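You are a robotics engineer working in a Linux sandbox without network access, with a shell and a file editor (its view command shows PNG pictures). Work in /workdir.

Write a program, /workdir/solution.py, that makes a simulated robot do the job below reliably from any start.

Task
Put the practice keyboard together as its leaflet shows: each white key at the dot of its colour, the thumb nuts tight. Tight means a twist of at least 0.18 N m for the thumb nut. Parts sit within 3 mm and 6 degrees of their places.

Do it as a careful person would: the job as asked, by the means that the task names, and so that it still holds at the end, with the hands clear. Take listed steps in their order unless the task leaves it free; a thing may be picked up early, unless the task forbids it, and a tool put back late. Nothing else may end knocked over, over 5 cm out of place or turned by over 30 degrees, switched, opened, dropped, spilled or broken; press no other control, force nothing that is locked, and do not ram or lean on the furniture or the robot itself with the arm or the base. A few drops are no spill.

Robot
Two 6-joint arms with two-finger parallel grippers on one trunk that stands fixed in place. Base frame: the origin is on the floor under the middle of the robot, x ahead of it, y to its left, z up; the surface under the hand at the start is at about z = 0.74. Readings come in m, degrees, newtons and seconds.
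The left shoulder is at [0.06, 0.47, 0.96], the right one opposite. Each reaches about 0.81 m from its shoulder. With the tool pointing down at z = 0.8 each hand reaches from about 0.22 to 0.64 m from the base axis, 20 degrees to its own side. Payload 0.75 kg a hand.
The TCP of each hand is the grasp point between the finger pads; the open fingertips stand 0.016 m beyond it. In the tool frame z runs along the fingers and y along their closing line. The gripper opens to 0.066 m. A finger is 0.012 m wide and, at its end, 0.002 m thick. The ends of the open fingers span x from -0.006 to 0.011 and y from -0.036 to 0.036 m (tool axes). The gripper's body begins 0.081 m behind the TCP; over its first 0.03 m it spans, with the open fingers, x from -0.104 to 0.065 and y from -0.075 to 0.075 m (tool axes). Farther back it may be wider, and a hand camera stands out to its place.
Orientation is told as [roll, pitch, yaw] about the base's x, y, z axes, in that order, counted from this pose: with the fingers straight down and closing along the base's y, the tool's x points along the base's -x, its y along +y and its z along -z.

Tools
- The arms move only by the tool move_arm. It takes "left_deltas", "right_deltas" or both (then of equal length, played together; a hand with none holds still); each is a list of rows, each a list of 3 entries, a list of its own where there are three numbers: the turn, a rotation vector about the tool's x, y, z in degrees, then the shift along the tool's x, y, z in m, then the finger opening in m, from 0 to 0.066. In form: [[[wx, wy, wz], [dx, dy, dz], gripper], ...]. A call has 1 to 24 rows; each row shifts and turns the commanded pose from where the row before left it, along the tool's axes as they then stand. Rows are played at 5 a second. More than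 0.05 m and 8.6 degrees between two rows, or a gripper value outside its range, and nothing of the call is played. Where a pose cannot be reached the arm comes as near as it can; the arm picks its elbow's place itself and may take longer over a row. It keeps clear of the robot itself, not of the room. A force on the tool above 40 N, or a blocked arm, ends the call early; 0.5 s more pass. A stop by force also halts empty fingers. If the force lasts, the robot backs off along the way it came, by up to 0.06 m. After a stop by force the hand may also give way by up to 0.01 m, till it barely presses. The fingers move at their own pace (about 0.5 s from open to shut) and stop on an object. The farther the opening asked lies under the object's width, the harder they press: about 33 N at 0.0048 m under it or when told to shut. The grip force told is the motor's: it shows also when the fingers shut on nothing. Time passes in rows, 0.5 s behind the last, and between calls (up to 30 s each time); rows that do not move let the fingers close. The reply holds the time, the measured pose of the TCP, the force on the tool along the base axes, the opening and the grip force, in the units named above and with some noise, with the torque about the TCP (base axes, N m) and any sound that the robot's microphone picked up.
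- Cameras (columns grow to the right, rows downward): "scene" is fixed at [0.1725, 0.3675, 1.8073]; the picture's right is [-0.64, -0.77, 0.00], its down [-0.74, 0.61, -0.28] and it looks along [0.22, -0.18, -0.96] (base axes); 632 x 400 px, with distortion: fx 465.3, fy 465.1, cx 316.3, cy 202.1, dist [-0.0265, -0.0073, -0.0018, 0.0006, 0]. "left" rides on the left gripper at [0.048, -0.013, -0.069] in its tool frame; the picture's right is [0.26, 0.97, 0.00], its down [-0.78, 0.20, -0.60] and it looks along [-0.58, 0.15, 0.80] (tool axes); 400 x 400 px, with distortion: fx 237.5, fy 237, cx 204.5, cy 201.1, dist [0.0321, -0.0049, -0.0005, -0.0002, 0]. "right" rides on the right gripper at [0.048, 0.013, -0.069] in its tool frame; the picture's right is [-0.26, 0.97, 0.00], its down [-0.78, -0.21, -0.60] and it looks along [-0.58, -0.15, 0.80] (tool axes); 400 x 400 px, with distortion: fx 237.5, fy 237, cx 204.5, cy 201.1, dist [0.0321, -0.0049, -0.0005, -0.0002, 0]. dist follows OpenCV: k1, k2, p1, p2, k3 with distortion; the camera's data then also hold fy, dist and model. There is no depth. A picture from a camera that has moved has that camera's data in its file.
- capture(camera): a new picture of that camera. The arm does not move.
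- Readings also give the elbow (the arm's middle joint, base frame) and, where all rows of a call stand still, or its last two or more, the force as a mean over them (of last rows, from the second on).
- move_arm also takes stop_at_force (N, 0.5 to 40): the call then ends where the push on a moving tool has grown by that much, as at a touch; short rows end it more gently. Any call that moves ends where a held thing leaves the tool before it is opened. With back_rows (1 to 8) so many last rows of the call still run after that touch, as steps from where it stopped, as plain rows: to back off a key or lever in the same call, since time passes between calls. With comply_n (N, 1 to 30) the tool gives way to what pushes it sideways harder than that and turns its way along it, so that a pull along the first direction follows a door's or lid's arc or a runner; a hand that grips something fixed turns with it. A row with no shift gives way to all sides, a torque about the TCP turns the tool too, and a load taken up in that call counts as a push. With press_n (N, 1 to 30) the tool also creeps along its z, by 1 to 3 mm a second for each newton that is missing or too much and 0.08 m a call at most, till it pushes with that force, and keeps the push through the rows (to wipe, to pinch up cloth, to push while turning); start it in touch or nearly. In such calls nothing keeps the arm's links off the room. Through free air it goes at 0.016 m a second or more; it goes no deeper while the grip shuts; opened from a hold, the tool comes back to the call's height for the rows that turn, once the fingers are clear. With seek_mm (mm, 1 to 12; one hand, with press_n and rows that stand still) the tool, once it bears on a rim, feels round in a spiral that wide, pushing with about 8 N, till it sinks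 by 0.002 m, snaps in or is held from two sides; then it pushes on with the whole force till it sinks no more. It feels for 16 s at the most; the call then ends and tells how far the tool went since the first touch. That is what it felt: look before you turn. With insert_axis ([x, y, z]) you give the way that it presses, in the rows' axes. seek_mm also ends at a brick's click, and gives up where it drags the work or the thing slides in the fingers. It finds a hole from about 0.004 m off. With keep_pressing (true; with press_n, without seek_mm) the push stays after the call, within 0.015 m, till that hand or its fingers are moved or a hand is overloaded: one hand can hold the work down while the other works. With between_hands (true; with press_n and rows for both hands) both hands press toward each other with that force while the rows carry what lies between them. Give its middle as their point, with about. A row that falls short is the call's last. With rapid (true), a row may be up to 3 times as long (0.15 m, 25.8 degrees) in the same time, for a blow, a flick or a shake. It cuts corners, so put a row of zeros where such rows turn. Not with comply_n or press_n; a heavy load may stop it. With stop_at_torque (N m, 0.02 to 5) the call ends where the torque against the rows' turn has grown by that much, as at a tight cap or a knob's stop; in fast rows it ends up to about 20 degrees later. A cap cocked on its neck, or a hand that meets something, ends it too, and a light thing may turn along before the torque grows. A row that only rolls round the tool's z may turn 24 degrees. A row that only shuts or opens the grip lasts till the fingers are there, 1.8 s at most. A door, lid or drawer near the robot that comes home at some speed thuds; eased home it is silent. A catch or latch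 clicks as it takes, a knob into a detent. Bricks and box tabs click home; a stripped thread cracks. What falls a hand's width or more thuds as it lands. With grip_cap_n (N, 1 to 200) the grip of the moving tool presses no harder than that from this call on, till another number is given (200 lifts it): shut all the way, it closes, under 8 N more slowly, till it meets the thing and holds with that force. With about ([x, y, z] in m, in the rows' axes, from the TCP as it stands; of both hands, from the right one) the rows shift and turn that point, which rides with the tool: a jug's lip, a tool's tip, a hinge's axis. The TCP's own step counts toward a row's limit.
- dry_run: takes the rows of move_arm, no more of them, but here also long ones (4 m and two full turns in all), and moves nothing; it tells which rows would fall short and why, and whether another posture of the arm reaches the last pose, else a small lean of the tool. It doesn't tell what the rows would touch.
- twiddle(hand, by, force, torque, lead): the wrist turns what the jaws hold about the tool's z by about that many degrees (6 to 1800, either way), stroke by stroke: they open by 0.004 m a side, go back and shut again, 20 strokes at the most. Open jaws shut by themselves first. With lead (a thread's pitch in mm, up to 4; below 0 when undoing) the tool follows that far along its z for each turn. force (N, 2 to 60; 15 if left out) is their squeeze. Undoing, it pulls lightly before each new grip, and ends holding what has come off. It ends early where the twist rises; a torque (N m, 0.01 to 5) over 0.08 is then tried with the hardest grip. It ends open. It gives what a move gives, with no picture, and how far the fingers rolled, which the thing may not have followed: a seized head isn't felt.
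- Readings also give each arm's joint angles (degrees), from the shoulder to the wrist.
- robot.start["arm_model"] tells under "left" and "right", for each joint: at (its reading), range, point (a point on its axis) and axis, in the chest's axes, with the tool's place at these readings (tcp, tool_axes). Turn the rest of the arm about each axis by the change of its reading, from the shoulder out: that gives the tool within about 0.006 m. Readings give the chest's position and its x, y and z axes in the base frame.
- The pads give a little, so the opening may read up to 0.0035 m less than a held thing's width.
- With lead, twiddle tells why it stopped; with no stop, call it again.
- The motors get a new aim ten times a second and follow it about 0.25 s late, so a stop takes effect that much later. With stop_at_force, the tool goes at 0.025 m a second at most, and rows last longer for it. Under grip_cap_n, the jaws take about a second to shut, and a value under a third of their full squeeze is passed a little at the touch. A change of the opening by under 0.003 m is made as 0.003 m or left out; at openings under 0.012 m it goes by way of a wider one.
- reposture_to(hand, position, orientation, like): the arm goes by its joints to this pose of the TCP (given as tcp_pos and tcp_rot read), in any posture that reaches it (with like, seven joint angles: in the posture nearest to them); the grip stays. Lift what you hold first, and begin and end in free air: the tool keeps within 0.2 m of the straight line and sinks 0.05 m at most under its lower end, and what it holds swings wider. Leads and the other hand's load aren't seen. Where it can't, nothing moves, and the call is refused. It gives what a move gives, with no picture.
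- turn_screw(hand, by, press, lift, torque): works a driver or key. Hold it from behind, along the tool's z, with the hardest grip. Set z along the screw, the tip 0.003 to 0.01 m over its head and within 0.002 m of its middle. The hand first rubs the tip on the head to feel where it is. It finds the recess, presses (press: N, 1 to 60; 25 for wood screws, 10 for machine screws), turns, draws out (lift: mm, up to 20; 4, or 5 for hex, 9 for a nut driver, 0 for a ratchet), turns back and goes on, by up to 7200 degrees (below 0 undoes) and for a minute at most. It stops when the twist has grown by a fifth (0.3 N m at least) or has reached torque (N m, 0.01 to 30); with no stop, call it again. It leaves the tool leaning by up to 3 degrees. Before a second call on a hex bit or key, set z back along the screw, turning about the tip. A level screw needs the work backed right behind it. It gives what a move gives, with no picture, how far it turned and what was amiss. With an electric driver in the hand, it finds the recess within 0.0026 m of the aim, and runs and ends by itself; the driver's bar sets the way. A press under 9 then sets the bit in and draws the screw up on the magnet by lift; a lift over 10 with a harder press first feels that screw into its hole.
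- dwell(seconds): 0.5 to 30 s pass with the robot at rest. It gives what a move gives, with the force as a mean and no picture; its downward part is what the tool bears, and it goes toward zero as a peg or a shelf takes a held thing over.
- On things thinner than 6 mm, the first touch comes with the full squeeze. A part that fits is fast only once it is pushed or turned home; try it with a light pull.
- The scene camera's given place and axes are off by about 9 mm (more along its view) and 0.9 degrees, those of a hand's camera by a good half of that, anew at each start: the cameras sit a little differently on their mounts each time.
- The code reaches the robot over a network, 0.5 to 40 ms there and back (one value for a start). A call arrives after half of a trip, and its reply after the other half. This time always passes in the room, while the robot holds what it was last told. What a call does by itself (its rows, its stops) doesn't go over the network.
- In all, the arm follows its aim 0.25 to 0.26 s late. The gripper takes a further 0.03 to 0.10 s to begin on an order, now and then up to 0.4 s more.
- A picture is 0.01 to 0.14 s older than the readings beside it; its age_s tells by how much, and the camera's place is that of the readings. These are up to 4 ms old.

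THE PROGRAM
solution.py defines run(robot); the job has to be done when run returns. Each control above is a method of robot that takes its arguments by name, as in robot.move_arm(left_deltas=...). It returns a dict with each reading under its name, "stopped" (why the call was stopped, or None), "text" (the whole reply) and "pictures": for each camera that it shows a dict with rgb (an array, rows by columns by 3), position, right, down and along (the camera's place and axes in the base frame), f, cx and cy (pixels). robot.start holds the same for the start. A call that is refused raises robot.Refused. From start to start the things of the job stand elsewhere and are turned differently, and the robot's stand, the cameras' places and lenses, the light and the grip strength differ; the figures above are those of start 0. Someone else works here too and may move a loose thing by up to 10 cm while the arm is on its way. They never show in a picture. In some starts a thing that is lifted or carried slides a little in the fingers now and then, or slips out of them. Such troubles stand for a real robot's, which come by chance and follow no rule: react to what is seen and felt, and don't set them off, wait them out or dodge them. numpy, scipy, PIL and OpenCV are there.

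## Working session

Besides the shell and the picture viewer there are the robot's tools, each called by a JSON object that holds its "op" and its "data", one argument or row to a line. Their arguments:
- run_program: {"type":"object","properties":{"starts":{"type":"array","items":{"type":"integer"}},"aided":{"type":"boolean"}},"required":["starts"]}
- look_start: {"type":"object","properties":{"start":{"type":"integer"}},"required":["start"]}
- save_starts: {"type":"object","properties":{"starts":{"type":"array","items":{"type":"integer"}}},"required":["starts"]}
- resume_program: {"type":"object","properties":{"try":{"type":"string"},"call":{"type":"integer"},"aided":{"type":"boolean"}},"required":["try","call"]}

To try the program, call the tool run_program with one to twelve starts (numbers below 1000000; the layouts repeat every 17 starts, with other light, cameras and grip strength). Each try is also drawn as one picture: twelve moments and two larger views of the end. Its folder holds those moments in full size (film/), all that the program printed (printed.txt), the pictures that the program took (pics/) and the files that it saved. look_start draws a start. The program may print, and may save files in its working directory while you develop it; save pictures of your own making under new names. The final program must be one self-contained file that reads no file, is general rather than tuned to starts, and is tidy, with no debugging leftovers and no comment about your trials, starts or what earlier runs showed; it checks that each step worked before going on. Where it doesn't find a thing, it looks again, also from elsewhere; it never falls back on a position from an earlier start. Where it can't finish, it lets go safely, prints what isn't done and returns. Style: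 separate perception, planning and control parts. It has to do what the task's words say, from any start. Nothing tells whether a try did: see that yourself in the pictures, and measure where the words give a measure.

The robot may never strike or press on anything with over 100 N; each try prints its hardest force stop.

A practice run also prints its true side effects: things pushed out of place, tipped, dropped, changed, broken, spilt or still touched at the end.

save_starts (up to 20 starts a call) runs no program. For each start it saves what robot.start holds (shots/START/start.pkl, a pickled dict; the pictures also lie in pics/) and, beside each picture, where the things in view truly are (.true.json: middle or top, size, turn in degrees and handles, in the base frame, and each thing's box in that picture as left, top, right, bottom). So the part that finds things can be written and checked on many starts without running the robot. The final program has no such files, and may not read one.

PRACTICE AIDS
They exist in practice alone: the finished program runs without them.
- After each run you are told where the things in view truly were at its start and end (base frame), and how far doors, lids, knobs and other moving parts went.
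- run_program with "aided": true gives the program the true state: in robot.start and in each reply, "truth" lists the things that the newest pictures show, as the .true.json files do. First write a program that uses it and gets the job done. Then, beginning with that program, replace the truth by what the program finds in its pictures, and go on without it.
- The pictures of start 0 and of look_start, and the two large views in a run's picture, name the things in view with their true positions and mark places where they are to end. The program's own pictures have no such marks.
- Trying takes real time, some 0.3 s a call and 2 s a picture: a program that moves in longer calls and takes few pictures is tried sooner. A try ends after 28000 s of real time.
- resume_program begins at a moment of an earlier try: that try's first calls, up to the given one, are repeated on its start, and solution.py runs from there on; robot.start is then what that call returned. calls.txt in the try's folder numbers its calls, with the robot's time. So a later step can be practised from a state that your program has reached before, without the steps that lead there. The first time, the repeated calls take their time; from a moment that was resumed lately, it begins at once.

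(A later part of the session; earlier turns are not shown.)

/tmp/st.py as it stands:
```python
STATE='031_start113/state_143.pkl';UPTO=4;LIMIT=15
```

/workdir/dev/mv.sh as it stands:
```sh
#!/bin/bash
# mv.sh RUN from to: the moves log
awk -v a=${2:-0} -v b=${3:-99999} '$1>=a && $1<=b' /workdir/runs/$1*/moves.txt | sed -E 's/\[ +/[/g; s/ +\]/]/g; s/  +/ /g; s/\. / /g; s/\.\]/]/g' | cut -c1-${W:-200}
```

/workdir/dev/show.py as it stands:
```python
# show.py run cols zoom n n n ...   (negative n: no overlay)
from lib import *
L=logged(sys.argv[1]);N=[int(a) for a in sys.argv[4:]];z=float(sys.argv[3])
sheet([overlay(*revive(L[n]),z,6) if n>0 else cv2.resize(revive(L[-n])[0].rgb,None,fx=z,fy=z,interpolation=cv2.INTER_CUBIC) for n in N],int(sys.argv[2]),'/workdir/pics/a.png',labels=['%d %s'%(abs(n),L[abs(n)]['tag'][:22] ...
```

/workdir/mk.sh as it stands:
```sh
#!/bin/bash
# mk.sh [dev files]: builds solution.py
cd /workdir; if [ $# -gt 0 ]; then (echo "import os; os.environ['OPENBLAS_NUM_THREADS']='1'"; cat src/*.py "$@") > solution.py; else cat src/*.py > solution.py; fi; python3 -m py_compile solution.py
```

```bash
cd /workdir && ls runs | tail -20 && df -h /workdir | tail -1 && cat dev/full.sh && wc -l src/*.py
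```

```text
021_start0
022_start0
023_start0
024_start0
025_start0
026_start0
027_start0
028_start19
028_start20
028_start21
028_start24
028_start28
028_start32
029_start19
029_start20
029_start24
030_start103
030_start113
031_start113
032_start113
/dev/vda        252G  3.3G   78G   4% /
#!/bin/bash
# full.sh UPTO LIMIT_MINUTES [HITCHES]: builds solution.py with the harness for whole tries
cd /workdir; echo "UPTO=$1;LIMIT=$2;HITCHES=${3:-4}" > /tmp/st.py && ./mk.sh dev/h.py /tmp/st.py; date
    13 src/00_head.py
    79 src/10_space.py
    33 src/15_looks.py
    91 src/20_shapes.py
   104 src/22_kit.py
    79 src/30_kinematics.py
    38 src/32_hand.py
   336 src/40_fit.py
   343 src/45_find.py
    76 src/48_bench.py
   113 src/50_plan.py
   254 src/55_grasp.py
   220 src/70_arm.py
   261 src/75_look.py
   252 src/80_skills.py
    67 src/85_screw.py
   119 src/90_run.py
  2478 total
```

```bash
cd /workdir && grep -n "HITCH\|STEP\|END\|CRASH\|seated" runs/032_start113/trace.txt | cut -c1-220 | head -50
```

```text
2:143 0s STEP mi mi left False True -2.7 (112.0 11.5 9.0 | 90.0 0.0 0.0)
12:157 289s HITCH fit the mi has slipped
20:176 326s STEP mi mi left False True -2.7 (118.0 11.5 9.0 | -90.0 0.0 -180.0)
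30:189 350s HITCH fit the mi has slipped
45:207 386s STEP mi mi left False True -2.4 (143.0 11.5 9.0 | -90.0 0.0 -180.0)
59:239 451s STEP mi mi left True False 2.4 (129.9 0.0 23.1 | 180.0 -12.0 -0.0)
83:266 495s seated [[0.55, 0.78], [0.55, 0.96], [0.42, 3.89]] 0.55 (0.6 -0.3 0.8 | 1.7 -0.1 0.1)
84:266 495s v38 seated
86:266 495s STEP fa fa left True False 1.5 (75.2 0.0 22.5 | 180.0 -24.0 -0.0)
110:290 530s seated [[0.65, 0.49]] 0.65 (-0.3 -0.3 0.3 | 0.8 0.0 -0.5)
111:290 530s v51 seated
113:290 530s END real 533 cpu 20
```

```bash
cd /workdir && sed -n 1,60p runs/032_start113/trace.txt | cut -c1-200; dev/mv.sh 032 150 160 2>/dev/null | cut -c1-260 | head -30
```

```text
143 0s STATE fit mi real 197 cpu 1 rss 100
143 0s STEP mi mi left False True -2.7 (112.0 11.5 9.0 | 90.0 0.0 0.0)
146 270s v1 part mi 0.67
149 275s gripped 17.6 [-0.7  0.7  1. ] 28.9
150 275s load mi 0.76 (-5.9 0.8 3.4 | -0.2 -0.6 0.1) 17.6
150 275s v2 load
152 278s load mi 0.82 (0.1 -0.0 0.1 | 0.1 -0.1 -0.1) 17.6
152 278s v3 load
155 285s load mi 0.74 (-1.4 -0.6 4.2 | 0.1 -2.0 0.3) 17.6
155 285s v4 load
157 289s v5 offer 0.14 (0.2 2.2 2.9 | 0.4 1.0 0.4)
157 289s HITCH fit the mi has slipped
161 298s v6 check_bed True (433.6 40.2 748.4 | 0.0 0.0 0.0)
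161 298s astray? do 0.83 0.3
161 298s astray? re 0.84 0.7
164 308s load mi 0.65 (-1.3 0.1 -0.7 | -0.2 5.1 -0.9) 17.5
164 308s v7 load
176 326s v8 check_place []
176 326s STATE fit mi real 267 cpu 6 rss 161
176 326s STEP mi mi left False True -2.7 (118.0 11.5 9.0 | -90.0 0.0 -180.0)
179 335s v11 part mi 0.71
182 340s gripped 17.6 [0.3 0.2 0.8] 29.4
183 340s load mi 0.82 (0.6 1.4 5.2 | -0.1 -3.0 0.7) 17.6
183 340s v12 load
185 342s load mi 0.86 (-0.7 0.0 -0.0 | 0.3 0.4 -0.1) 17.6
185 342s v13 load
187 347s load mi 0.82 (0.4 0.0 0.1 | -0.2 -0.3 0.1) 17.6
187 347s v14 load
189 350s v15 offer 0.20 (0.5 2.4 3.3 | -0.0 0.6 -0.8)
189 350s HITCH fit the mi has slipped
192 357s v16 check_bed True (434.0 40.0 748.4 | 0.0 0.0 0.0)
192 357s astray? do 0.84 0.3
192 357s astray? re 0.84 0.7
195 367s load mi 0.85 (-0.2 -0.0 1.2 | 0.1 0.8 -0.3) 17.6
195 367s v17 load
207 386s review fa 0.67
207 386s review rail 0.52
207 386s find key 0.91 0.69 fa (443.5 196.6 757.3 | 0.0 0.0 -0.8)
207 386s find rail 0.64 0.0 None None
207 386s find rail 0.63 0.25 rail (267.4 295.5 754.4 | 7.4 1.6 90.3)
207 386s find rail 0.62 0.51 rail (267.6 322.4 754.9 | -1.6 -0.1 -89.7)
207 386s find rail 0.55 0.55 rail (267.4 324.9 753.9 | 1.3 -0.0 90.1)
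207 386s v18 check_place []
207 386s STATE fit mi real 334 cpu 13 rss 165
207 386s STEP mi mi left False True -2.4 (143.0 11.5 9.0 | -90.0 0.0 -180.0)
210 398s v21 part mi 0.77
213 403s gripped 17.5 [-0.5  0.1  1. ] 28.5
214 403s load mi 0.88 (-0.0 0.1 0.1 | 0.0 0.0 -0.0) 17.5
214 403s v22 load
216 405s load mi 0.93 (-0.1 -0.1 -0.2 | 0.0 0.3 -0.1) 17.5
216 405s v23 load
218 410s load mi 0.86 (0.1 0.3 1.0 | -0.1 -0.9 0.2) 17.5
218 410s v24 load
221 417s v25 offer 0.75 (2.5 1.7 2.7 | -0.7 0.2 -1.1)
227 424s gripped 12.4 [ 0.3 -1.  -1.4] 29.1
233 442s load mi 0.89 (1.5 -0.4 -0.5 | -0.2 0.4 1.0) 12.1
233 442s v26 load
239 451s STATE fit mi real 405 cpu 15 rss 165
239 451s STEP mi mi left True False 2.4 (129.9 0.0 23.1 | 180.0 -12.0 -0.0)
242 460s v27 part mi 0.82
151 l 6 True q [5 40 81 -1 60 1] dq [0 -0.26 -0.07 -0 0.33 0] err [-0.05 0.41 -0.42 -0.03 0.21 -0.15] miss [-0.8 0.4 1.6] [-0.8, -0.5, -5.2] [0.07, -0.21, -0.02] 17.6
154 l 31 True q [-42 29 83 -49 45 167] dq [-0.3 -0.01 0.06 -0.31 -0.2 1.08] err [-0.06 -0.02 -0.14 -0.24 -0.05 0.07] miss [-0.1 1.2 -1.6] [6.7, -4.5, 0.1] [0.11, 0.1, -0.19] 17.6
156 r 13 True q [49 9 107 40 26 28] dq [0 0.42 0.53 1.18 -0.74 -1.33] err [0.07 0.09 -0.3 -0.66 0.35 0.64] miss [0.2 -0.5 -0.2] [2.0, 0.9, 4.7] [-0.18, 0.15, 0.17] 66.0
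159 l 27 True q [-10 -15 116 0 79 -10] dq [0.17 -0.24 0.18 0.27 0.18 -0.96] err [-0.05 -0.13 0.16 0.02 -0.13 0.05] miss [0.4 0.1 0.2] [7.5, -2.1, 1.1] [-0.08, -0.21, -0.03] 17.6
160 r 8 True q [44 39 59 31 70 74] dq [-0.11 0.71 -1.15 -0.23 1.05 1.1] err [-0.27 0.46 -0.36 0.27 0.33 -0.44] miss [-1.7 0.9 2.2] [-10.8, -10.7, -3.1] [0.19, -0.14, -0.1] 66.0
```

```bash
cd /workdir && cat src/80_skills.py src/90_run.py
```

```text
# ======================================================================
# Control: taking, setting down and fitting parts
# ======================================================================

class Lowering:
    """Brings the part in one hand down over its pins, first one pin and then the other."""

    def __init__(self, lookout, arm, step, goal):
        self.lookout, self.bench, self.arm, self.part = lookout, lookout.bench, arm, arm.held
        self.seat = inverse(self.bench.bed.pose) @ goal
        self.seat[2, 3] = step.seat[2, 3]
        camera = apply(self.seat @ inverse(arm.hold), arm.kinematics.mount[:3, 3])
        self.pins = np.array(sorted(step.pins, key=lambda pin: (-pin[2], np.linalg.norm(pin - camera))))
        self.span = self.pins[-1] - self.pins[0]
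        self.first_depth = 5.0 if self.part.kind in ("key", "sharp") else 7.0
        # Where both pins are equally high, the part is tilted so that it meets the second one later.
        self.tilt = np.cross(self.span, UP) * max(0.0, 1.2 * self.first_depth + self.span[2]) / max(self.span @ self.span, 1)

    def over(self, height, aside=(0, 0), swing=0.0, tilted=1.0):
        """The tool pose that holds the first hole at a height over its pin, shifted aside or swung about the pin."""
        pivot = shift(*self.pins[0, :2], self.seat[2, 3])
        turn = pivot @ turn_z(swing) @ from_twist(np.r_[0, 0, 0, tilted * self.tilt]) @ inverse(pivot)
        return self.bench.bed.pose @ shift(*aside, height - self.seat[2, 3]) @ turn @ self.seat @ inverse(self.arm.hold)

    @property
    def holes(self):
        """Where the lower ends of the part's holes were last seen, in the bed's frame."""
        holes = self.pins * (1, 1, 0) + UP * self.seat[2, 3]
        return apply(inverse(self.bench.bed.pose) @ self.part.pose @ inverse(self.seat), holes)

    @property
    def height(self):
        return self.holes[0, 2]

    def depths(self):
        """Looks, and returns how deep each pin is in its hole; zero or less where it isn't in."""
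        self.lookout.sight_bed(self.arm)
        offsets = self.pins - self.holes
        trace("  holes", (-offsets).round(1).tolist(), self.arm.reply[self.arm.side + "_ft_force"])
        return offsets[:, 2] * (np.linalg.norm(offsets[:, :2], axis=1) < 4)

    def approach(self):
        arm, top = self.arm, self.pins[0, 2]
        self.lookout.send(arm, above(arm.kinematics, self.over(top), 38))
        self.lookout.sight_bed(arm, first=True)

    def feel_for_hole(self, height, radii):
        """Circles the part on the pin that holds it up. A soft arm gives way sideways as it presses, which is made up for."""
        aside = np.zeros(2)
        for radius in radii:
            miss = self.arm.miss(self.over(height))
            trace("    step", miss.round(1), radius, self.arm.reply[self.arm.side + "_ft_force"])
            if miss[2] > -0.4 * self.first_depth:
                return
            aside = np.clip(aside + 0.8 * miss[:2], -4, 4)
            self.arm.steer([shift(*aside) @ self.over(height, radius * way) for _, way in circling(11)], True)

    def meet_first_pin(self):
        arm, top = self.arm, self.pins[0, 2]
        for radius in (1.0, 1.4, 1.9, 1.4, 2.4):
            arm.glide(self.over(top + 5 + 1.5 * arm.scatter))
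            self.depths()
            way_there = [blend(arm.tool, self.over(top + 1), share) for share in np.linspace(0.25, 1, 6)]
            arm.steer(way_there + [self.over(top - depth) for depth in np.arange(self.first_depth + 1)], True)
            self.feel_for_hole(top - self.first_depth, (radius, radius + 0.7))
            if self.depths()[0] > 0.47 * self.first_depth:
                return
        raise Trouble(f"the {self.part.name} does not find its pin")

    def slide(self, end, tilted=1.0):
        """Takes the part along its pins to a height, in short steps, and jiggles it past the step in a stud."""
        arm, height, binds = self.arm, self.height, 0
        while height != end:
            height = max(end, height - 9, SHANK_TOP - 6 if height > SHANK_TOP - 3 else end)
            arm.glide(self.over(height, tilted=tilted), 3, touching=True)
            if arm.held_up(self.over(height, tilted=tilted)):
                if self.part.kind not in ("cheek", "rail"):
                    return
                binds += 1
                self.depths()
                if binds > 8:
                    raise Trouble(f"the {self.part.name} binds on its pin")
                height = self.height
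                self.jiggle(height, tilted, binds)
                self.depths()

    def jiggle(self, height, tilted, bearing):
        """Rubs the part to and fro over whatever holds it up, with a growing push."""
        self.arm.steer([self.over(height - 4 * share, (1.8 + 1.5 * share) * sway, 0, tilted)
                        for share, sway in crisscross(23, bearing)], True)

    def meet_second_pin(self, lowest):
        arm, (first, second) = self.arm, self.pins[:, 2]
        start, end = min(first - self.first_depth + 0.5, second + 3), max(lowest, second - 9)
        clear_of_neighbour = 0.6 * DEG * (self.part.kind == "key")
        for radius in (0.7, 1.4, 2.2, 3.0) + (4.0,) * (self.part.kind == "rail"):
            if abs(self.height - start) > 2.5:
                self.slide(start)
            reach = radius / np.linalg.norm(self.span[:2]) + 0.15 * DEG
            arm.steer([self.over(start + (end - start) * share, (0, 0), clear_of_neighbour * share + reach * sway[1], 1 - share)
                       for share, sway in wiggle(22)], True)
            if self.depths().min() > 2.6:
                return
        raise Trouble(f"the {self.part.name} does not go down")

    def lowest(self):
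        """The lowest height to which the hand can take the part and still open."""
        heights = self.seat[2, 3] + np.arange(0.5, 17)
        rooms = [hand_room(self.over(height, tilted=0), self.arm.width + 5, self.bench.apart_from(self.part), 0) for height in heights]
        return max([heights[0]] + [height + 1 for height, clear in zip(heights, rooms) if clear < 0.7])


class Fitter:
    """The hands' skills."""

    def __init__(self, lookout):
        self.lookout, self.bench = lookout, lookout.bench

    def widest_opening(self, tool, width, part):
        """The opening that leaves the fingers most room between a part and its neighbours."""
        others = self.bench.apart_from(part)
        return width + 2 * max((9, 7, 5, 4, 3), key=lambda gap: min(gap, hand_room(tool, width + 2 * gap, others, 0)))

    def close_on(self, move, tool):
        """Shuts the fingers, which are about at a tool pose, on a part. Returns by how much they missed that pose."""
        arm = move.arm
        arm.grip(0)
        trace("gripped", arm.width, arm.miss(tool).round(1), arm.reply[arm.side + "_gripper_force"])
        if not -4.5 < arm.width - move.grasp.width < 6:
            raise Trouble(f"the fingers did not close on the {move.part.name}")
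        missed = from_twist(to_twist(inverse(arm.tool) @ tool) * (1, 0, 1, 0, 1, 0))
        arm.held, arm.hold, arm.errand = move.part, missed @ inverse(move.grasp.tool), move
        return missed

    def take(self, move):
        """Picks a loose part up."""
        arm, part, grasp = move.arm, move.part, move.grasp
        part.pose = min((part.pose @ turn for turn in symmetries(part.name)), key=lambda like: np.abs(like - move.start).sum())
        grip = inverse(part.pose) @ move.start @ grasp.tool
        arm.opening = WIDE_OPEN
        self.lookout.send(arm, above(arm.kinematics, part.pose @ grip, 50))
        if not self.lookout.sight_part(arm, part):
            raise Trouble(f"the {part.name} is not where it was")
        tool = part.pose @ grip
        arm.opening = self.widest_opening(tool, grasp.width, part)
        if not (arm.glide(shift(z=26) @ tool) and arm.settle(tool, 1.7, 6)):
            raise Trouble(f"the fingers do not get down to the {part.name}")
        missed = self.close_on(move, tool)
        holds = [missed @ blend(inverse(grasp.tool), inverse(grip), share) for share in (1, 0.5)]
        if not self.lookout.fit_load(arm, arm.picture(), holds):
            arm.held = None
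            raise Trouble(f"the {part.name} is not where it was")
        arm.lift(45)
        self.lookout.sight_load(arm, holds)

    def hand_over(self, offer, onward):
        """Passes the held part to the other hand."""
        giver, taker, part = offer.arm, onward.arm, offer.part
        self.lookout.send(giver, giver.kinematics.joints(offer.goal @ inverse(giver.hold)))
        self.lookout.sight_load(giver)
        taker.opening = WIDE_OPEN
        near = taker.kinematics.joints(part.pose @ onward.grasp.tool @ shift(z=-55))
        if near is None or not taker.travel(near, part.middle[2] + 20):
            raise Trouble(f"the {taker.side} hand does not get to the {part.name}")
        self.lookout.sight_offer(taker, giver)
        tool = part.pose @ onward.grasp.tool
        taker.opening = onward.grasp.width + 20
        if not (taker.settle(tool @ shift(z=-26), 3) and taker.settle(tool, 1.7)):
            raise Trouble(f"the {taker.side} hand does not get to the {part.name}")
        self.close_on(onward._replace(start=onward.goal), tool)
        giver.held = None
        giver.grip(offer.grasp.width + 20)
        giver.glide(giver.tool @ shift(z=-60))

    def let_go(self, arm):
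        """Opens the fingers just enough, and takes the hand up."""
        part, arm.held = arm.held, None
        part.pose = arm.tool @ arm.hold
        arm.grip(self.widest_opening(arm.tool, arm.width, part))
        arm.glide(shift(z=22) @ arm.tool, 6)
        arm.lift(25)
        arm.grip(WIDE_OPEN)

    def put_down(self, move):
        """Lays the held part on the mat."""
        arm, part, level = move.arm, move.part, self.bench.level
        self.lookout.send(arm, above(arm.kinematics, move.goal @ move.grasp.tool, 45))
        seen = self.lookout.fit_load(arm, arm.picture())
        tool = move.goal @ inverse(arm.hold)
        if seen and arm.solve(tool) is not None and hand_room(tool, arm.width, self.bench.apart_from(part), level) > -3:
            arm.descend(tool, 7)
        else:
            arm.descend(move.goal @ move.grasp.tool, 35)
        self.let_go(arm)
        rest = lying(part.shape, quarter_turns(move.goal))
        part.pose = shift(*part.middle[:2], level) @ turn_z(heading(part.pose)) @ shift(*-apply(rest, part.shape.middle)[:2]) @ rest

    def press(self, arm, part, tool, rise):
        """Pushes a part that stands `rise` too high down with the shut fingers, at the place where they held it."""
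        tip = apply(inverse(part.pose) @ tool, (PAD_MIDDLE, 0, FINGER[0, 0]))
        top = 60 - min(part.shape.cast(np.array([tip[0], 0, 60]), -UP[None])[0][0], 60)
        tool = shift(z=top - tip[2]) @ tool
        arm.opening = 0
        self.lookout.send(arm, above(arm.kinematics, tool, 25))
        arm.glide(shift(z=6) @ tool)
        for depth in np.arange(-2, rise + 2, 4):
            arm.steer([shift(*0.8 * sway, -depth - 4 * share) @ tool for share, sway in circling(8)], True)
            if arm.miss(shift(z=-depth - 4) @ tool)[2] < -7:
                break
        arm.lift(45)
        arm.grip(WIDE_OPEN)

    def seat(self, move, step):
        """Lowers the held part on to its pins, lets it go and sees that it is home."""
        arm, part = move.arm, move.part
        lowering = Lowering(self.lookout, arm, step, move.goal)
        lowering.approach()
        lowering.meet_first_pin()
        lowering.meet_second_pin(lowering.lowest())
        lowering.slide(lowering.lowest(), tilted=0)
        tool = lowering.over(lowering.lowest(), tilted=0)
        trace("release", lowering.lowest() - step.seat[2, 3], arm.miss(tool).round(1))
        self.let_go(arm)
        for presses_left in (2, 1, 0):
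            off = self.lookout.sight_seated(arm, part, lowering.seat)
            if off < (2.0 if presses_left else 2.8):
                return
            if off > 20 or not presses_left:
                raise Trouble(f"the {part.name} is not in its seat")
            self.press(arm, part, tool, off)

    def start_nut(self, move, step):
        """Slips the held nut over its stud, down to the start of the thread, and lets it go."""
        lowering = Lowering(self.lookout, move.arm, step, move.goal)
        lowering.approach()
        lowering.meet_first_pin()
        lowering.slide(step.seat[2, 3] + THREAD_LENGTH)
        if lowering.depths()[0] < 6:
            raise Trouble("the nut does not go down its stud")
        self.let_go(move.arm)

    def back_off(self, arm):
        """Takes a hand up from whatever it was doing, with its part if it still has one."""
        if arm.held and not arm.holding:
            arm.held.pose = arm.tool @ arm.hold
            self.bench.loose.remove(arm.held)
            arm.held = None
        if not arm.held and arm.opening < arm.width + 1 < WIDE_OPEN:
            arm.grip(arm.width + 8)
        arm.lift(np.clip(self.bench.level + HIGH_ENOUGH + 30 - arm.tool[2, 3], 0, 75), 6)


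# ======================================================================
# The job
# ======================================================================

class Assembly:
    """Goes through the leaflet's steps, and sorts out what goes wrong on the way."""

    MOST_MOVES = {"fit": 12, "tighten": 4}

    def __init__(self, robot):
        self.arms, self.bench = [Arm(robot, side) for side in ("left", "right")], Bench()
        self.lookout = Lookout(self.arms, self.bench)
        self.fitter = Fitter(self.lookout)
        self.hitches = (Trouble, robot.Refused)
        self.move = None

    def left_to_do(self):
        """The tasks that are still open, in their order: (verb, step)."""
        bench = self.bench
        return ([("tighten", step) for part, step in zip(bench.fitted, STEPS) if part.kind == "nut" and part not in bench.tight]
                + [("fit", step) for step in STEPS[len(bench.fitted):]])

    def attempt(self, action, *arguments):
        """Returns whether an action went through."""
        try:
            action(*arguments)
            return True
        except self.hitches as hitch:
            print(f"Hitch: {hitch}.")
            trace("HITCH", action.__name__, hitch)
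            return False

    def fit(self, step):
        """Makes one move toward fitting a step's part: to its seat, to a better place, upright, or clear of another."""
        arms, bench, fitter = self.arms, self.bench, self.fitter
        for part in bench.named(step.name):
            if in_seat(part, bench.bed.pose @ step.seat):
                bench.take_as_fitted(part, step)
                return
        move, onward = next_moves(arms, bench, step)
        if not move:
            raise Trouble(f"no hand can get at the {step.name}")
        trace("STEP", step.name, move.part.name, move.arm.side, move.final, bool(onward), round(move.cost, 1), brief(move.grasp.tool))
        self.move = move
        fitter.take(move)
        if onward:
            fitter.hand_over(move, onward)
        if not move.final:
            fitter.put_down(onward or move)
            return
        (fitter.start_nut if step.name == "nut" else fitter.seat)(move, step)
        bench.take_as_fitted(move.part, step)

    def tighten(self, step):
        nut = next(part for part, its_step in zip(self.bench.fitted, STEPS) if its_step is step)
        Screwing(self.lookout, nut, step).tighten()
        self.bench.tight.append(nut)

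    def check_bed(self):
        """Finds the bed again, and takes back the last step if its part isn't where it was put."""
        bench, view = self.bench, self.lookout.check_bed()
        if not view:
            raise Trouble("the key bed is nowhere to be seen")
        if bench.fitted and bench.fitted[-1] not in bench.tight and bench.fitted[-1] in self.lookout.astray(view):
            bench.loose.append(bench.fitted.pop())
            self.lookout.check_place(bench.loose[-1].middle)

    def unload(self, arm):
        if arm.holding:
            self.fitter.put_down(unloading_move(arm, self.bench))

    def recover(self, step):
        """Frees the hands after a hitch, and finds out how things stand."""
        for arm in self.arms:
            self.attempt(self.fitter.back_off, arm)
        self.attempt(self.check_bed)
        for arm in self.arms:
            if not self.attempt(self.unload, arm):
                self.attempt(self.fitter.back_off, arm)
        if self.move:
            self.move.arm.mishaps[id(self.move.grasp)] += 1
        for part in [self.move.part] if self.move else self.bench.named(step.name)[-1:]:
            self.attempt(self.lookout.check_place, part.middle)
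        self.attempt(self.lookout.find_missing)

    def work(self):
        moves = collections.Counter()
        self.attempt(self.lookout.find_missing)
        while self.left_to_do():
            verb, step = self.left_to_do()[0]
            moves[verb, id(step)] += 1
            if moves[verb, id(step)] > self.MOST_MOVES[verb]:
                return
            self.move = None
            if any(arm.held for arm in self.arms) or not self.attempt(self.fit if verb == "fit" else self.tighten, step):
                self.recover(step)

    def inspect(self):
        """A last look at the keyboard."""
        view = self.lookout.check_bed()
        for part in self.lookout.astray(view) if view else ():
            print(f"The {part.name} does not look seated.")

    def finish(self):
        for arm in self.arms:
            self.attempt(self.unload, arm)
            self.attempt(self.lookout.park, arm)
        tasks = [f"{verb} the {step.name}" for verb, step in self.left_to_do()]
        print(f"Not done: {', '.join(tasks)}." if tasks else "The keyboard is put together, and both nuts are tight.")


def run(robot):
    job = Assembly(robot)
    if job.attempt(job.lookout.survey) or job.attempt(job.lookout.survey):
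        job.work()
        job.attempt(job.inspect)
    job.finish()
```

```bash
cd /workdir && python3 dev/show.py 032_start113 3 1.5 5 15 25 && cat src/75_look.py
```

```text
# ======================================================================
# Control: looking around
# ======================================================================

class Trouble(Exception):
    """A step didn't work out as it should."""


class Lookout:
    """Takes the hands to where they are needed, one at a time, and keeps the bench up to date from their cameras."""

    def __init__(self, arms, bench):
        self.arms, self.bench = arms, bench

    def park(self, arm):
        if np.abs(arm.joints - arm.parked).max() > 8 * DEG:
            arm.travel(arm.parked, self.bench.level + HIGH_ENOUGH)

    def send(self, arm, joints):
        """Takes one arm to a posture, with the other out of its way."""
        for other in self.arms:
            if other is not arm:
                self.park(other)
        if joints is None or not arm.travel(joints, self.bench.level + HIGH_ENOUGH):
            raise Trouble(f"the {arm.side} arm did not get through")

    def look_at(self, arm, target, distances, used=()):
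        """A view of a target from a good place; None if the arm has none, or has its hand full."""
        directions = [unit(target - view.pose[:3, 3]) for view in used]
        joints, _ = best_vantage(arm.kinematics, arm.joints, np.array(target), self.bench.level, distances, directions)
        if joints is None or arm.held:
            return None
        arm.opening = WIDE_OPEN
        self.send(arm, joints)
        return arm.picture()

    def look_over(self, place, count, distance):
        """Up to so many views of a place from different sides, by the nearest empty hand that can take them."""
        views = []
        for arm in sorted(self.arms, key=lambda arm: np.linalg.norm(arm.kinematics.shoulder - place)):
            while len(views) < count and (view := self.look_at(arm, place, (distance, distance + 50), views)):
                views.append(view)
        return views

    def scan(self, arm, offset=0):
        """Views of the arm's half of the table."""
        side = np.sign(arm.kinematics.shoulder[1])
        rows = [(x, side * (y - offset), self.bench.level)
                for k, y in enumerate((560, 400, 230, 60)[int(side < 0):]) for x in (320, 510)[::(-1) ** k]]
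        return [view for view in (self.look_at(arm, target, (270,)) for target in rows) if view]

    def survey(self):
        """Finds the bed, learns each arm's errors from many looks at it, and finds the parts."""
        bench, views, locked = self.bench, [], []
        for arm in self.arms:
            views += self.scan(arm)
        for arm in self.arms[::-1]:
            views += self._study_bed(arm, views, locked)
        for view in views:
            view.pose = view.pose if view in locked else view.kinematics.camera(view.joints)
            view.hide_fingers(WIDE_OPEN, 9)
        bench.outline_mat(views)
        find_parts(views, bench)
        self._refine(views)
        find_parts(views, bench)

    def _first_lock(self, views):
        """One of these views that shows the bed well, set in the bed's world."""
        for view in sorted(views, key=lambda view: -surface_odds(view)[..., SURFACES.index("walnut")].sum())[:6]:
            view.hide_fingers(WIDE_OPEN, 16)
            bed = find_bed(view, self.bench.level)
            if bed:
                self.bench.bed = self.bench.bed or bed
                view.pose = self.bench.bed.pose @ inverse(bed.pose) @ view.pose
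                return view
        return None

    def _study_bed(self, arm, earlier, locked):
        """Takes varied views of the bed and calibrates the arm on them. Adds those that show the bed to `locked`."""
        bench, side = self.bench, np.sign(arm.kinematics.shoulder[1])
        for other in [None] + self.arms:
            if not bench.bed:
                self._first_lock(self.scan(other, 85) if other else earlier)
        if not bench.bed:
            raise Trouble("the key bed is nowhere to be seen")
        target = apply(bench.bed.pose, (-25, 0, BED_TOP))
        target[1] = side * max(side * target[1] + 25, -50)
        views = []
        for joints in varied_vantages(arm.kinematics, [target], bench.level, 8)[::-1 if arm.joints[5] > 0 else 1]:
            self.send(arm, joints)
            views.append(arm.picture())
        waiting = [view for view in views + earlier if view.kinematics is arm.kinematics]
        own = [self._first_lock(waiting)]
        if own[0] is None:
            raise Trouble(f"the {arm.side} camera does not find the key bed")
        waiting.remove(own[0])
        arm.gain /= colour_excess(own, bench.bed)
        calibrate(locked + own, [bench.bed])
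        while waiting:
            view = min(waiting, key=lambda view: min(np.abs(view.joints - known.joints).sum() for known in own))
            waiting.remove(view)
            view.pose = arm.kinematics.camera(view.joints)
            view.hide_fingers(WIDE_OPEN, 16)
            if lock(view, [bench.bed], 10 if len(own) < 4 else 5, 4) > LOCKED:
                own.append(view)
                if len(own) < 5:
                    calibrate(locked + own, [bench.bed])
        locked += own
        calibrate(locked, [bench.bed])
        arm.gain /= colour_excess(own, bench.bed)
        trace("calibrated", arm.side, len(own), arm.kinematics.errors.round(2), arm.gain.round(2))
        return views

    def _refine(self, views):
        """Calibrates once more, with the parts that lie flat on the mat as further landmarks."""
        bench = self.bench
        flat = [part for part in bench.loose if part.pose[2, 2] > 0.997 and abs(apply(part.pose, part.shape.middle * (1, 0, 0))[2] - bench.level) < 4]
        for part in flat:
            middle = part.shape.middle * (1, 1, 0)
            part.pose = shift(*part.middle[:2], bench.level) @ turn_z(heading(part.pose)) @ shift(*-middle)
        landmarks = [bench.bed] + flat
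        for reach in (6, 3):
            calibrate(views, landmarks, reach)
        for view in views:
            view.hide_fingers(WIDE_OPEN)
        trace("refined", [arm.kinematics.errors.round(2) for arm in self.arms], np.std([slack(v).moved / [1, 1, 1, DEG, DEG, DEG] for v in views], 0).round(2))

    def check_bed(self):
        """Finds out where the bed is now. Returns a view of it, or None."""
        for aside in (0, -90, 90):
            for view in self.look_over(apply(self.bench.bed.pose, (-15, aside, KEY_SEAT)), 1, 270):
                found = follow_bed(view, self.bench)
                trace_view(view, [self.bench.bed] + self.bench.fitted, "check_bed %s %s" % (found, brief(self.bench.bed.pose)))
                if found:
                    return view
        return None

    def check_place(self, place):
        """Looks closely at the loose parts around a place."""
        views = self.look_over(np.r_[place[:2], self.bench.level + 10], 3, 220)
        review(views, self.bench)
        trace_views(views, self.bench.loose, "check_place %s" % self.bench.missing())

    def find_missing(self):
        """Searches the bed and the whole table for as long as a part is missing."""
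        if self.bench.missing():
            self.check_place(self.bench.bed.middle)
        for offset, arm in itertools.product((85, 0), self.arms):
            if self.bench.missing():
                views = self.scan(arm, offset)
                review(views, self.bench)
                trace_views(views, self.bench.loose, "find_missing %s" % self.bench.missing())

    def astray(self, view):
        """The fitted parts that a view of the bed does not show in their seats."""
        bench, found = self.bench, []
        for part in bench.fitted:
            seen = Part(part.name, part.pose)
            if clearest_views([view], seen, 1, least=0.4):
                rating = rate([view], seen, bench.apart_from(part), (7, 3), resting([seen], 1.0, 0.8, lift=1.5, tilt=0.5))
                trace("astray?", part.name, round(rating, 2), round(misfit(seen, part.pose), 1))
                if rating < 0.3 or misfit(seen, part.pose) > 5:
                    found.append(part)
        return found

    def sight_part(self, arm, part):
        """Looks at a loose part from where the hand is. Returns whether it lies about where it was believed to."""
        view = arm.picture()
        rating = rate_along([view], part, self.bench.apart_from(part))
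        trace_view(view, [part], "part %s %.2f" % (part.name, rating))
        return rating > LIKELY[part.kind] - 0.04

    def sight_offer(self, taker, giver):
        """Measures, from one hand, where the other holds its part."""
        view, part = taker.picture(), giver.held
        points = hand_points(round(giver.width))[0]
        for portion in (points[:, 2] < -60, (points[:, 2] > -75) & (points[:, 1] > 0), (points[:, 2] > -75) & (points[:, 1] < 0)):
            view.blank(view.free, apply(giver.tool, points[portion]), 5)
        rating = rate([view], part, [], (12, 6, 3), Freedom([part], giver.tool, (3, 3, 3, 0.8, 2, 0.8)))
        trace_view(view, [part], "offer %.2f %s" % (rating, brief(inverse(giver.tool @ giver.hold) @ part.pose)))
        if rating < 0.3:
            raise Trouble(f"the {part.name} has slipped")

    def fit_load(self, arm, view, holds=()):
        """Tries ways in which the part may sit in the fingers, and keeps the best. Returns whether any of them fits."""
        part, pad, best = arm.held, shift(PAD_MIDDLE, 0, 10), (0.0, arm.hold)
        slides = [pad @ shift(x, 0, z) @ turn_y(pitch * DEG) @ inverse(pad) @ arm.hold
                  for x, z in ((0, 0), (0, 5), (7, 0), (-7, 0)) for pitch in (0, -6, 6, -13, 13, -21, 21)]
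        for hold in [arm.hold, *holds, *slides[1:]]:
            part.pose = arm.tool @ hold
            support = fit_edges([view], [part], [in_hand(part, arm.tool, 1.5)], reaches=(12, 6, 3), spacing=4)[part]
            rating = support.rating + 0.06 * (hold is arm.hold)
            best = max(best, (rating, inverse(arm.tool) @ part.pose), key=lambda entry: entry[0])
            if rating > 0.76:
                break
        trace("load", part.name, round(best[0], 2), brief(best[1] @ inverse(arm.hold)), arm.width)
        arm.hold = best[1]
        part.pose = arm.tool @ arm.hold
        trace_view(view, [part], "load")
        return best[0] > 0.45

    def sight_load(self, arm, holds=()):
        """Measures how the part sits in the fingers."""
        if not arm.holding or not self.fit_load(arm, arm.picture(), holds):
            raise Trouble(f"the {arm.held.name} has slipped")
        if arm.width > arm.errand.grasp.width + 1.2:
            raise Trouble(f"the {arm.held.name} sits askew in the fingers")

    def sight_bed(self, arm, first=False):
        """Measures where the hand and its load are over the bed."""
        part, bench = arm.held, self.bench
        if not arm.holding:
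            raise Trouble(f"the {part.name} has slipped")
        view = arm.picture()
        if not self.fit_load(arm, view):
            raise Trouble(f"the {part.name} has slipped")
        camera, load = slack(view), in_hand(part, arm.tool, 0.5)
        camera.members.append(part)
        stand_ins, plays = ([], []) if part.kind in ("key", "sharp") else bench.stand_ins()
        landmarks, freedoms = [bench.bed] + stand_ins, [camera, load, bench.sliding(stand_ins, 1.5 if first else 0.6)] + plays
        support = fit_edges([view], landmarks + [part], freedoms, [] if stand_ins else bench.fitted,
                            (12, 6, 3) if first else (5, 3), spacing=6 if stand_ins else 4)
        found = pooled([support[landmark] for landmark in landmarks])
        trace_view(view, [bench.bed, part] + (stand_ins or bench.fitted), "bed %.2f all %.2f %d load %.2f %s" % (support[bench.bed].share, *found[:2], support[part].rating, (camera.moved / [1, 1, 1, DEG, DEG, DEG]).round(1)))
        if found.share < (0.5 if first else 0.25):
            raise Trouble("the key bed is not where it was")
        arm.trust(view)
        arm.hold = inverse(arm.tool) @ part.pose

    def sight_seated(self, arm, part, seat):
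        """Measures, from two sides, a part that was let go over its seat. Returns how far it is off; infinite if unseen."""
        bench, middle, views, rated = self.bench, shift(*part.shape.middle), [arm.picture()], []
        views += filter(None, [self.look_at(arm, part.middle, (190, 230, 270), views)])
        stand_ins, plays = bench.stand_ins()
        fit_edges(views, [bench.bed] + stand_ins, [slack(view) for view in views] + plays + [bench.sliding(stand_ins, 1.0)], [part], (8, 3), 7)
        for lift, pitch in ((0, 0), (5, 0), (11, 0), (18, 0), (9, 5), (9, -5), (25, 0), (25, 5), (20, -12)):
            part.pose = bench.bed.pose @ shift(z=lift) @ seat @ middle @ turn_y(pitch * DEG) @ inverse(middle)
            rating = rate(views, part, [bench.bed] + stand_ins, (6, 3), resting([part], 0.9, 0.7, lift=2.5, tilt=0.9))
            off = misfit(part, bench.bed.pose @ seat)
            rated.append((rating - 0.006 * min(off, 8), off, part.pose))
            if rating > 0.6 and off < 1.8:
                break
        rating, off, part.pose = max(rated, key=lambda entry: entry[0])
        trace("seated", [np.round(entry[:2], 2).tolist() for entry in rated[:3]], round(rating, 2), brief(inverse(bench.bed.pose @ seat @ middle) @ part.pose @ middle))
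        trace_views(views, [bench.bed] + stand_ins + [part], "seated")
        return off if rating > 0.4 else np.inf

    def sight_nut(self, arm, nut):
        """Measures where the hand is over a nut on its stud, and how high the nut is."""
        view, things = arm.picture(), [self.bench.bed] + self.bench.fitted
        on_stud = inverse(self.bench.bed.pose) @ nut.pose
        freedoms = [slack(view), self.bench.sliding([], 1.5), resting([nut], 0.3, 0.1, lift=2, tilt=0.3)]
        support = fit_edges([view], things, freedoms, reaches=(12, 6, 3), spacing=6)
        trace_view(view, things, "nut %.2f all %.2f %s" % (support[nut].share, pooled(support.values()).share, brief(inverse(self.bench.bed.pose) @ nut.pose)))
        if support[nut].share > 0.6:
            on_stud[2, 3] = nut.pose[2, 3] - self.bench.level
        nut.pose = self.bench.bed.pose @ on_stud
        if support[nut].share <= 0.6:
            raise Trouble("the nut is not where it was")
        arm.trust(view)
```

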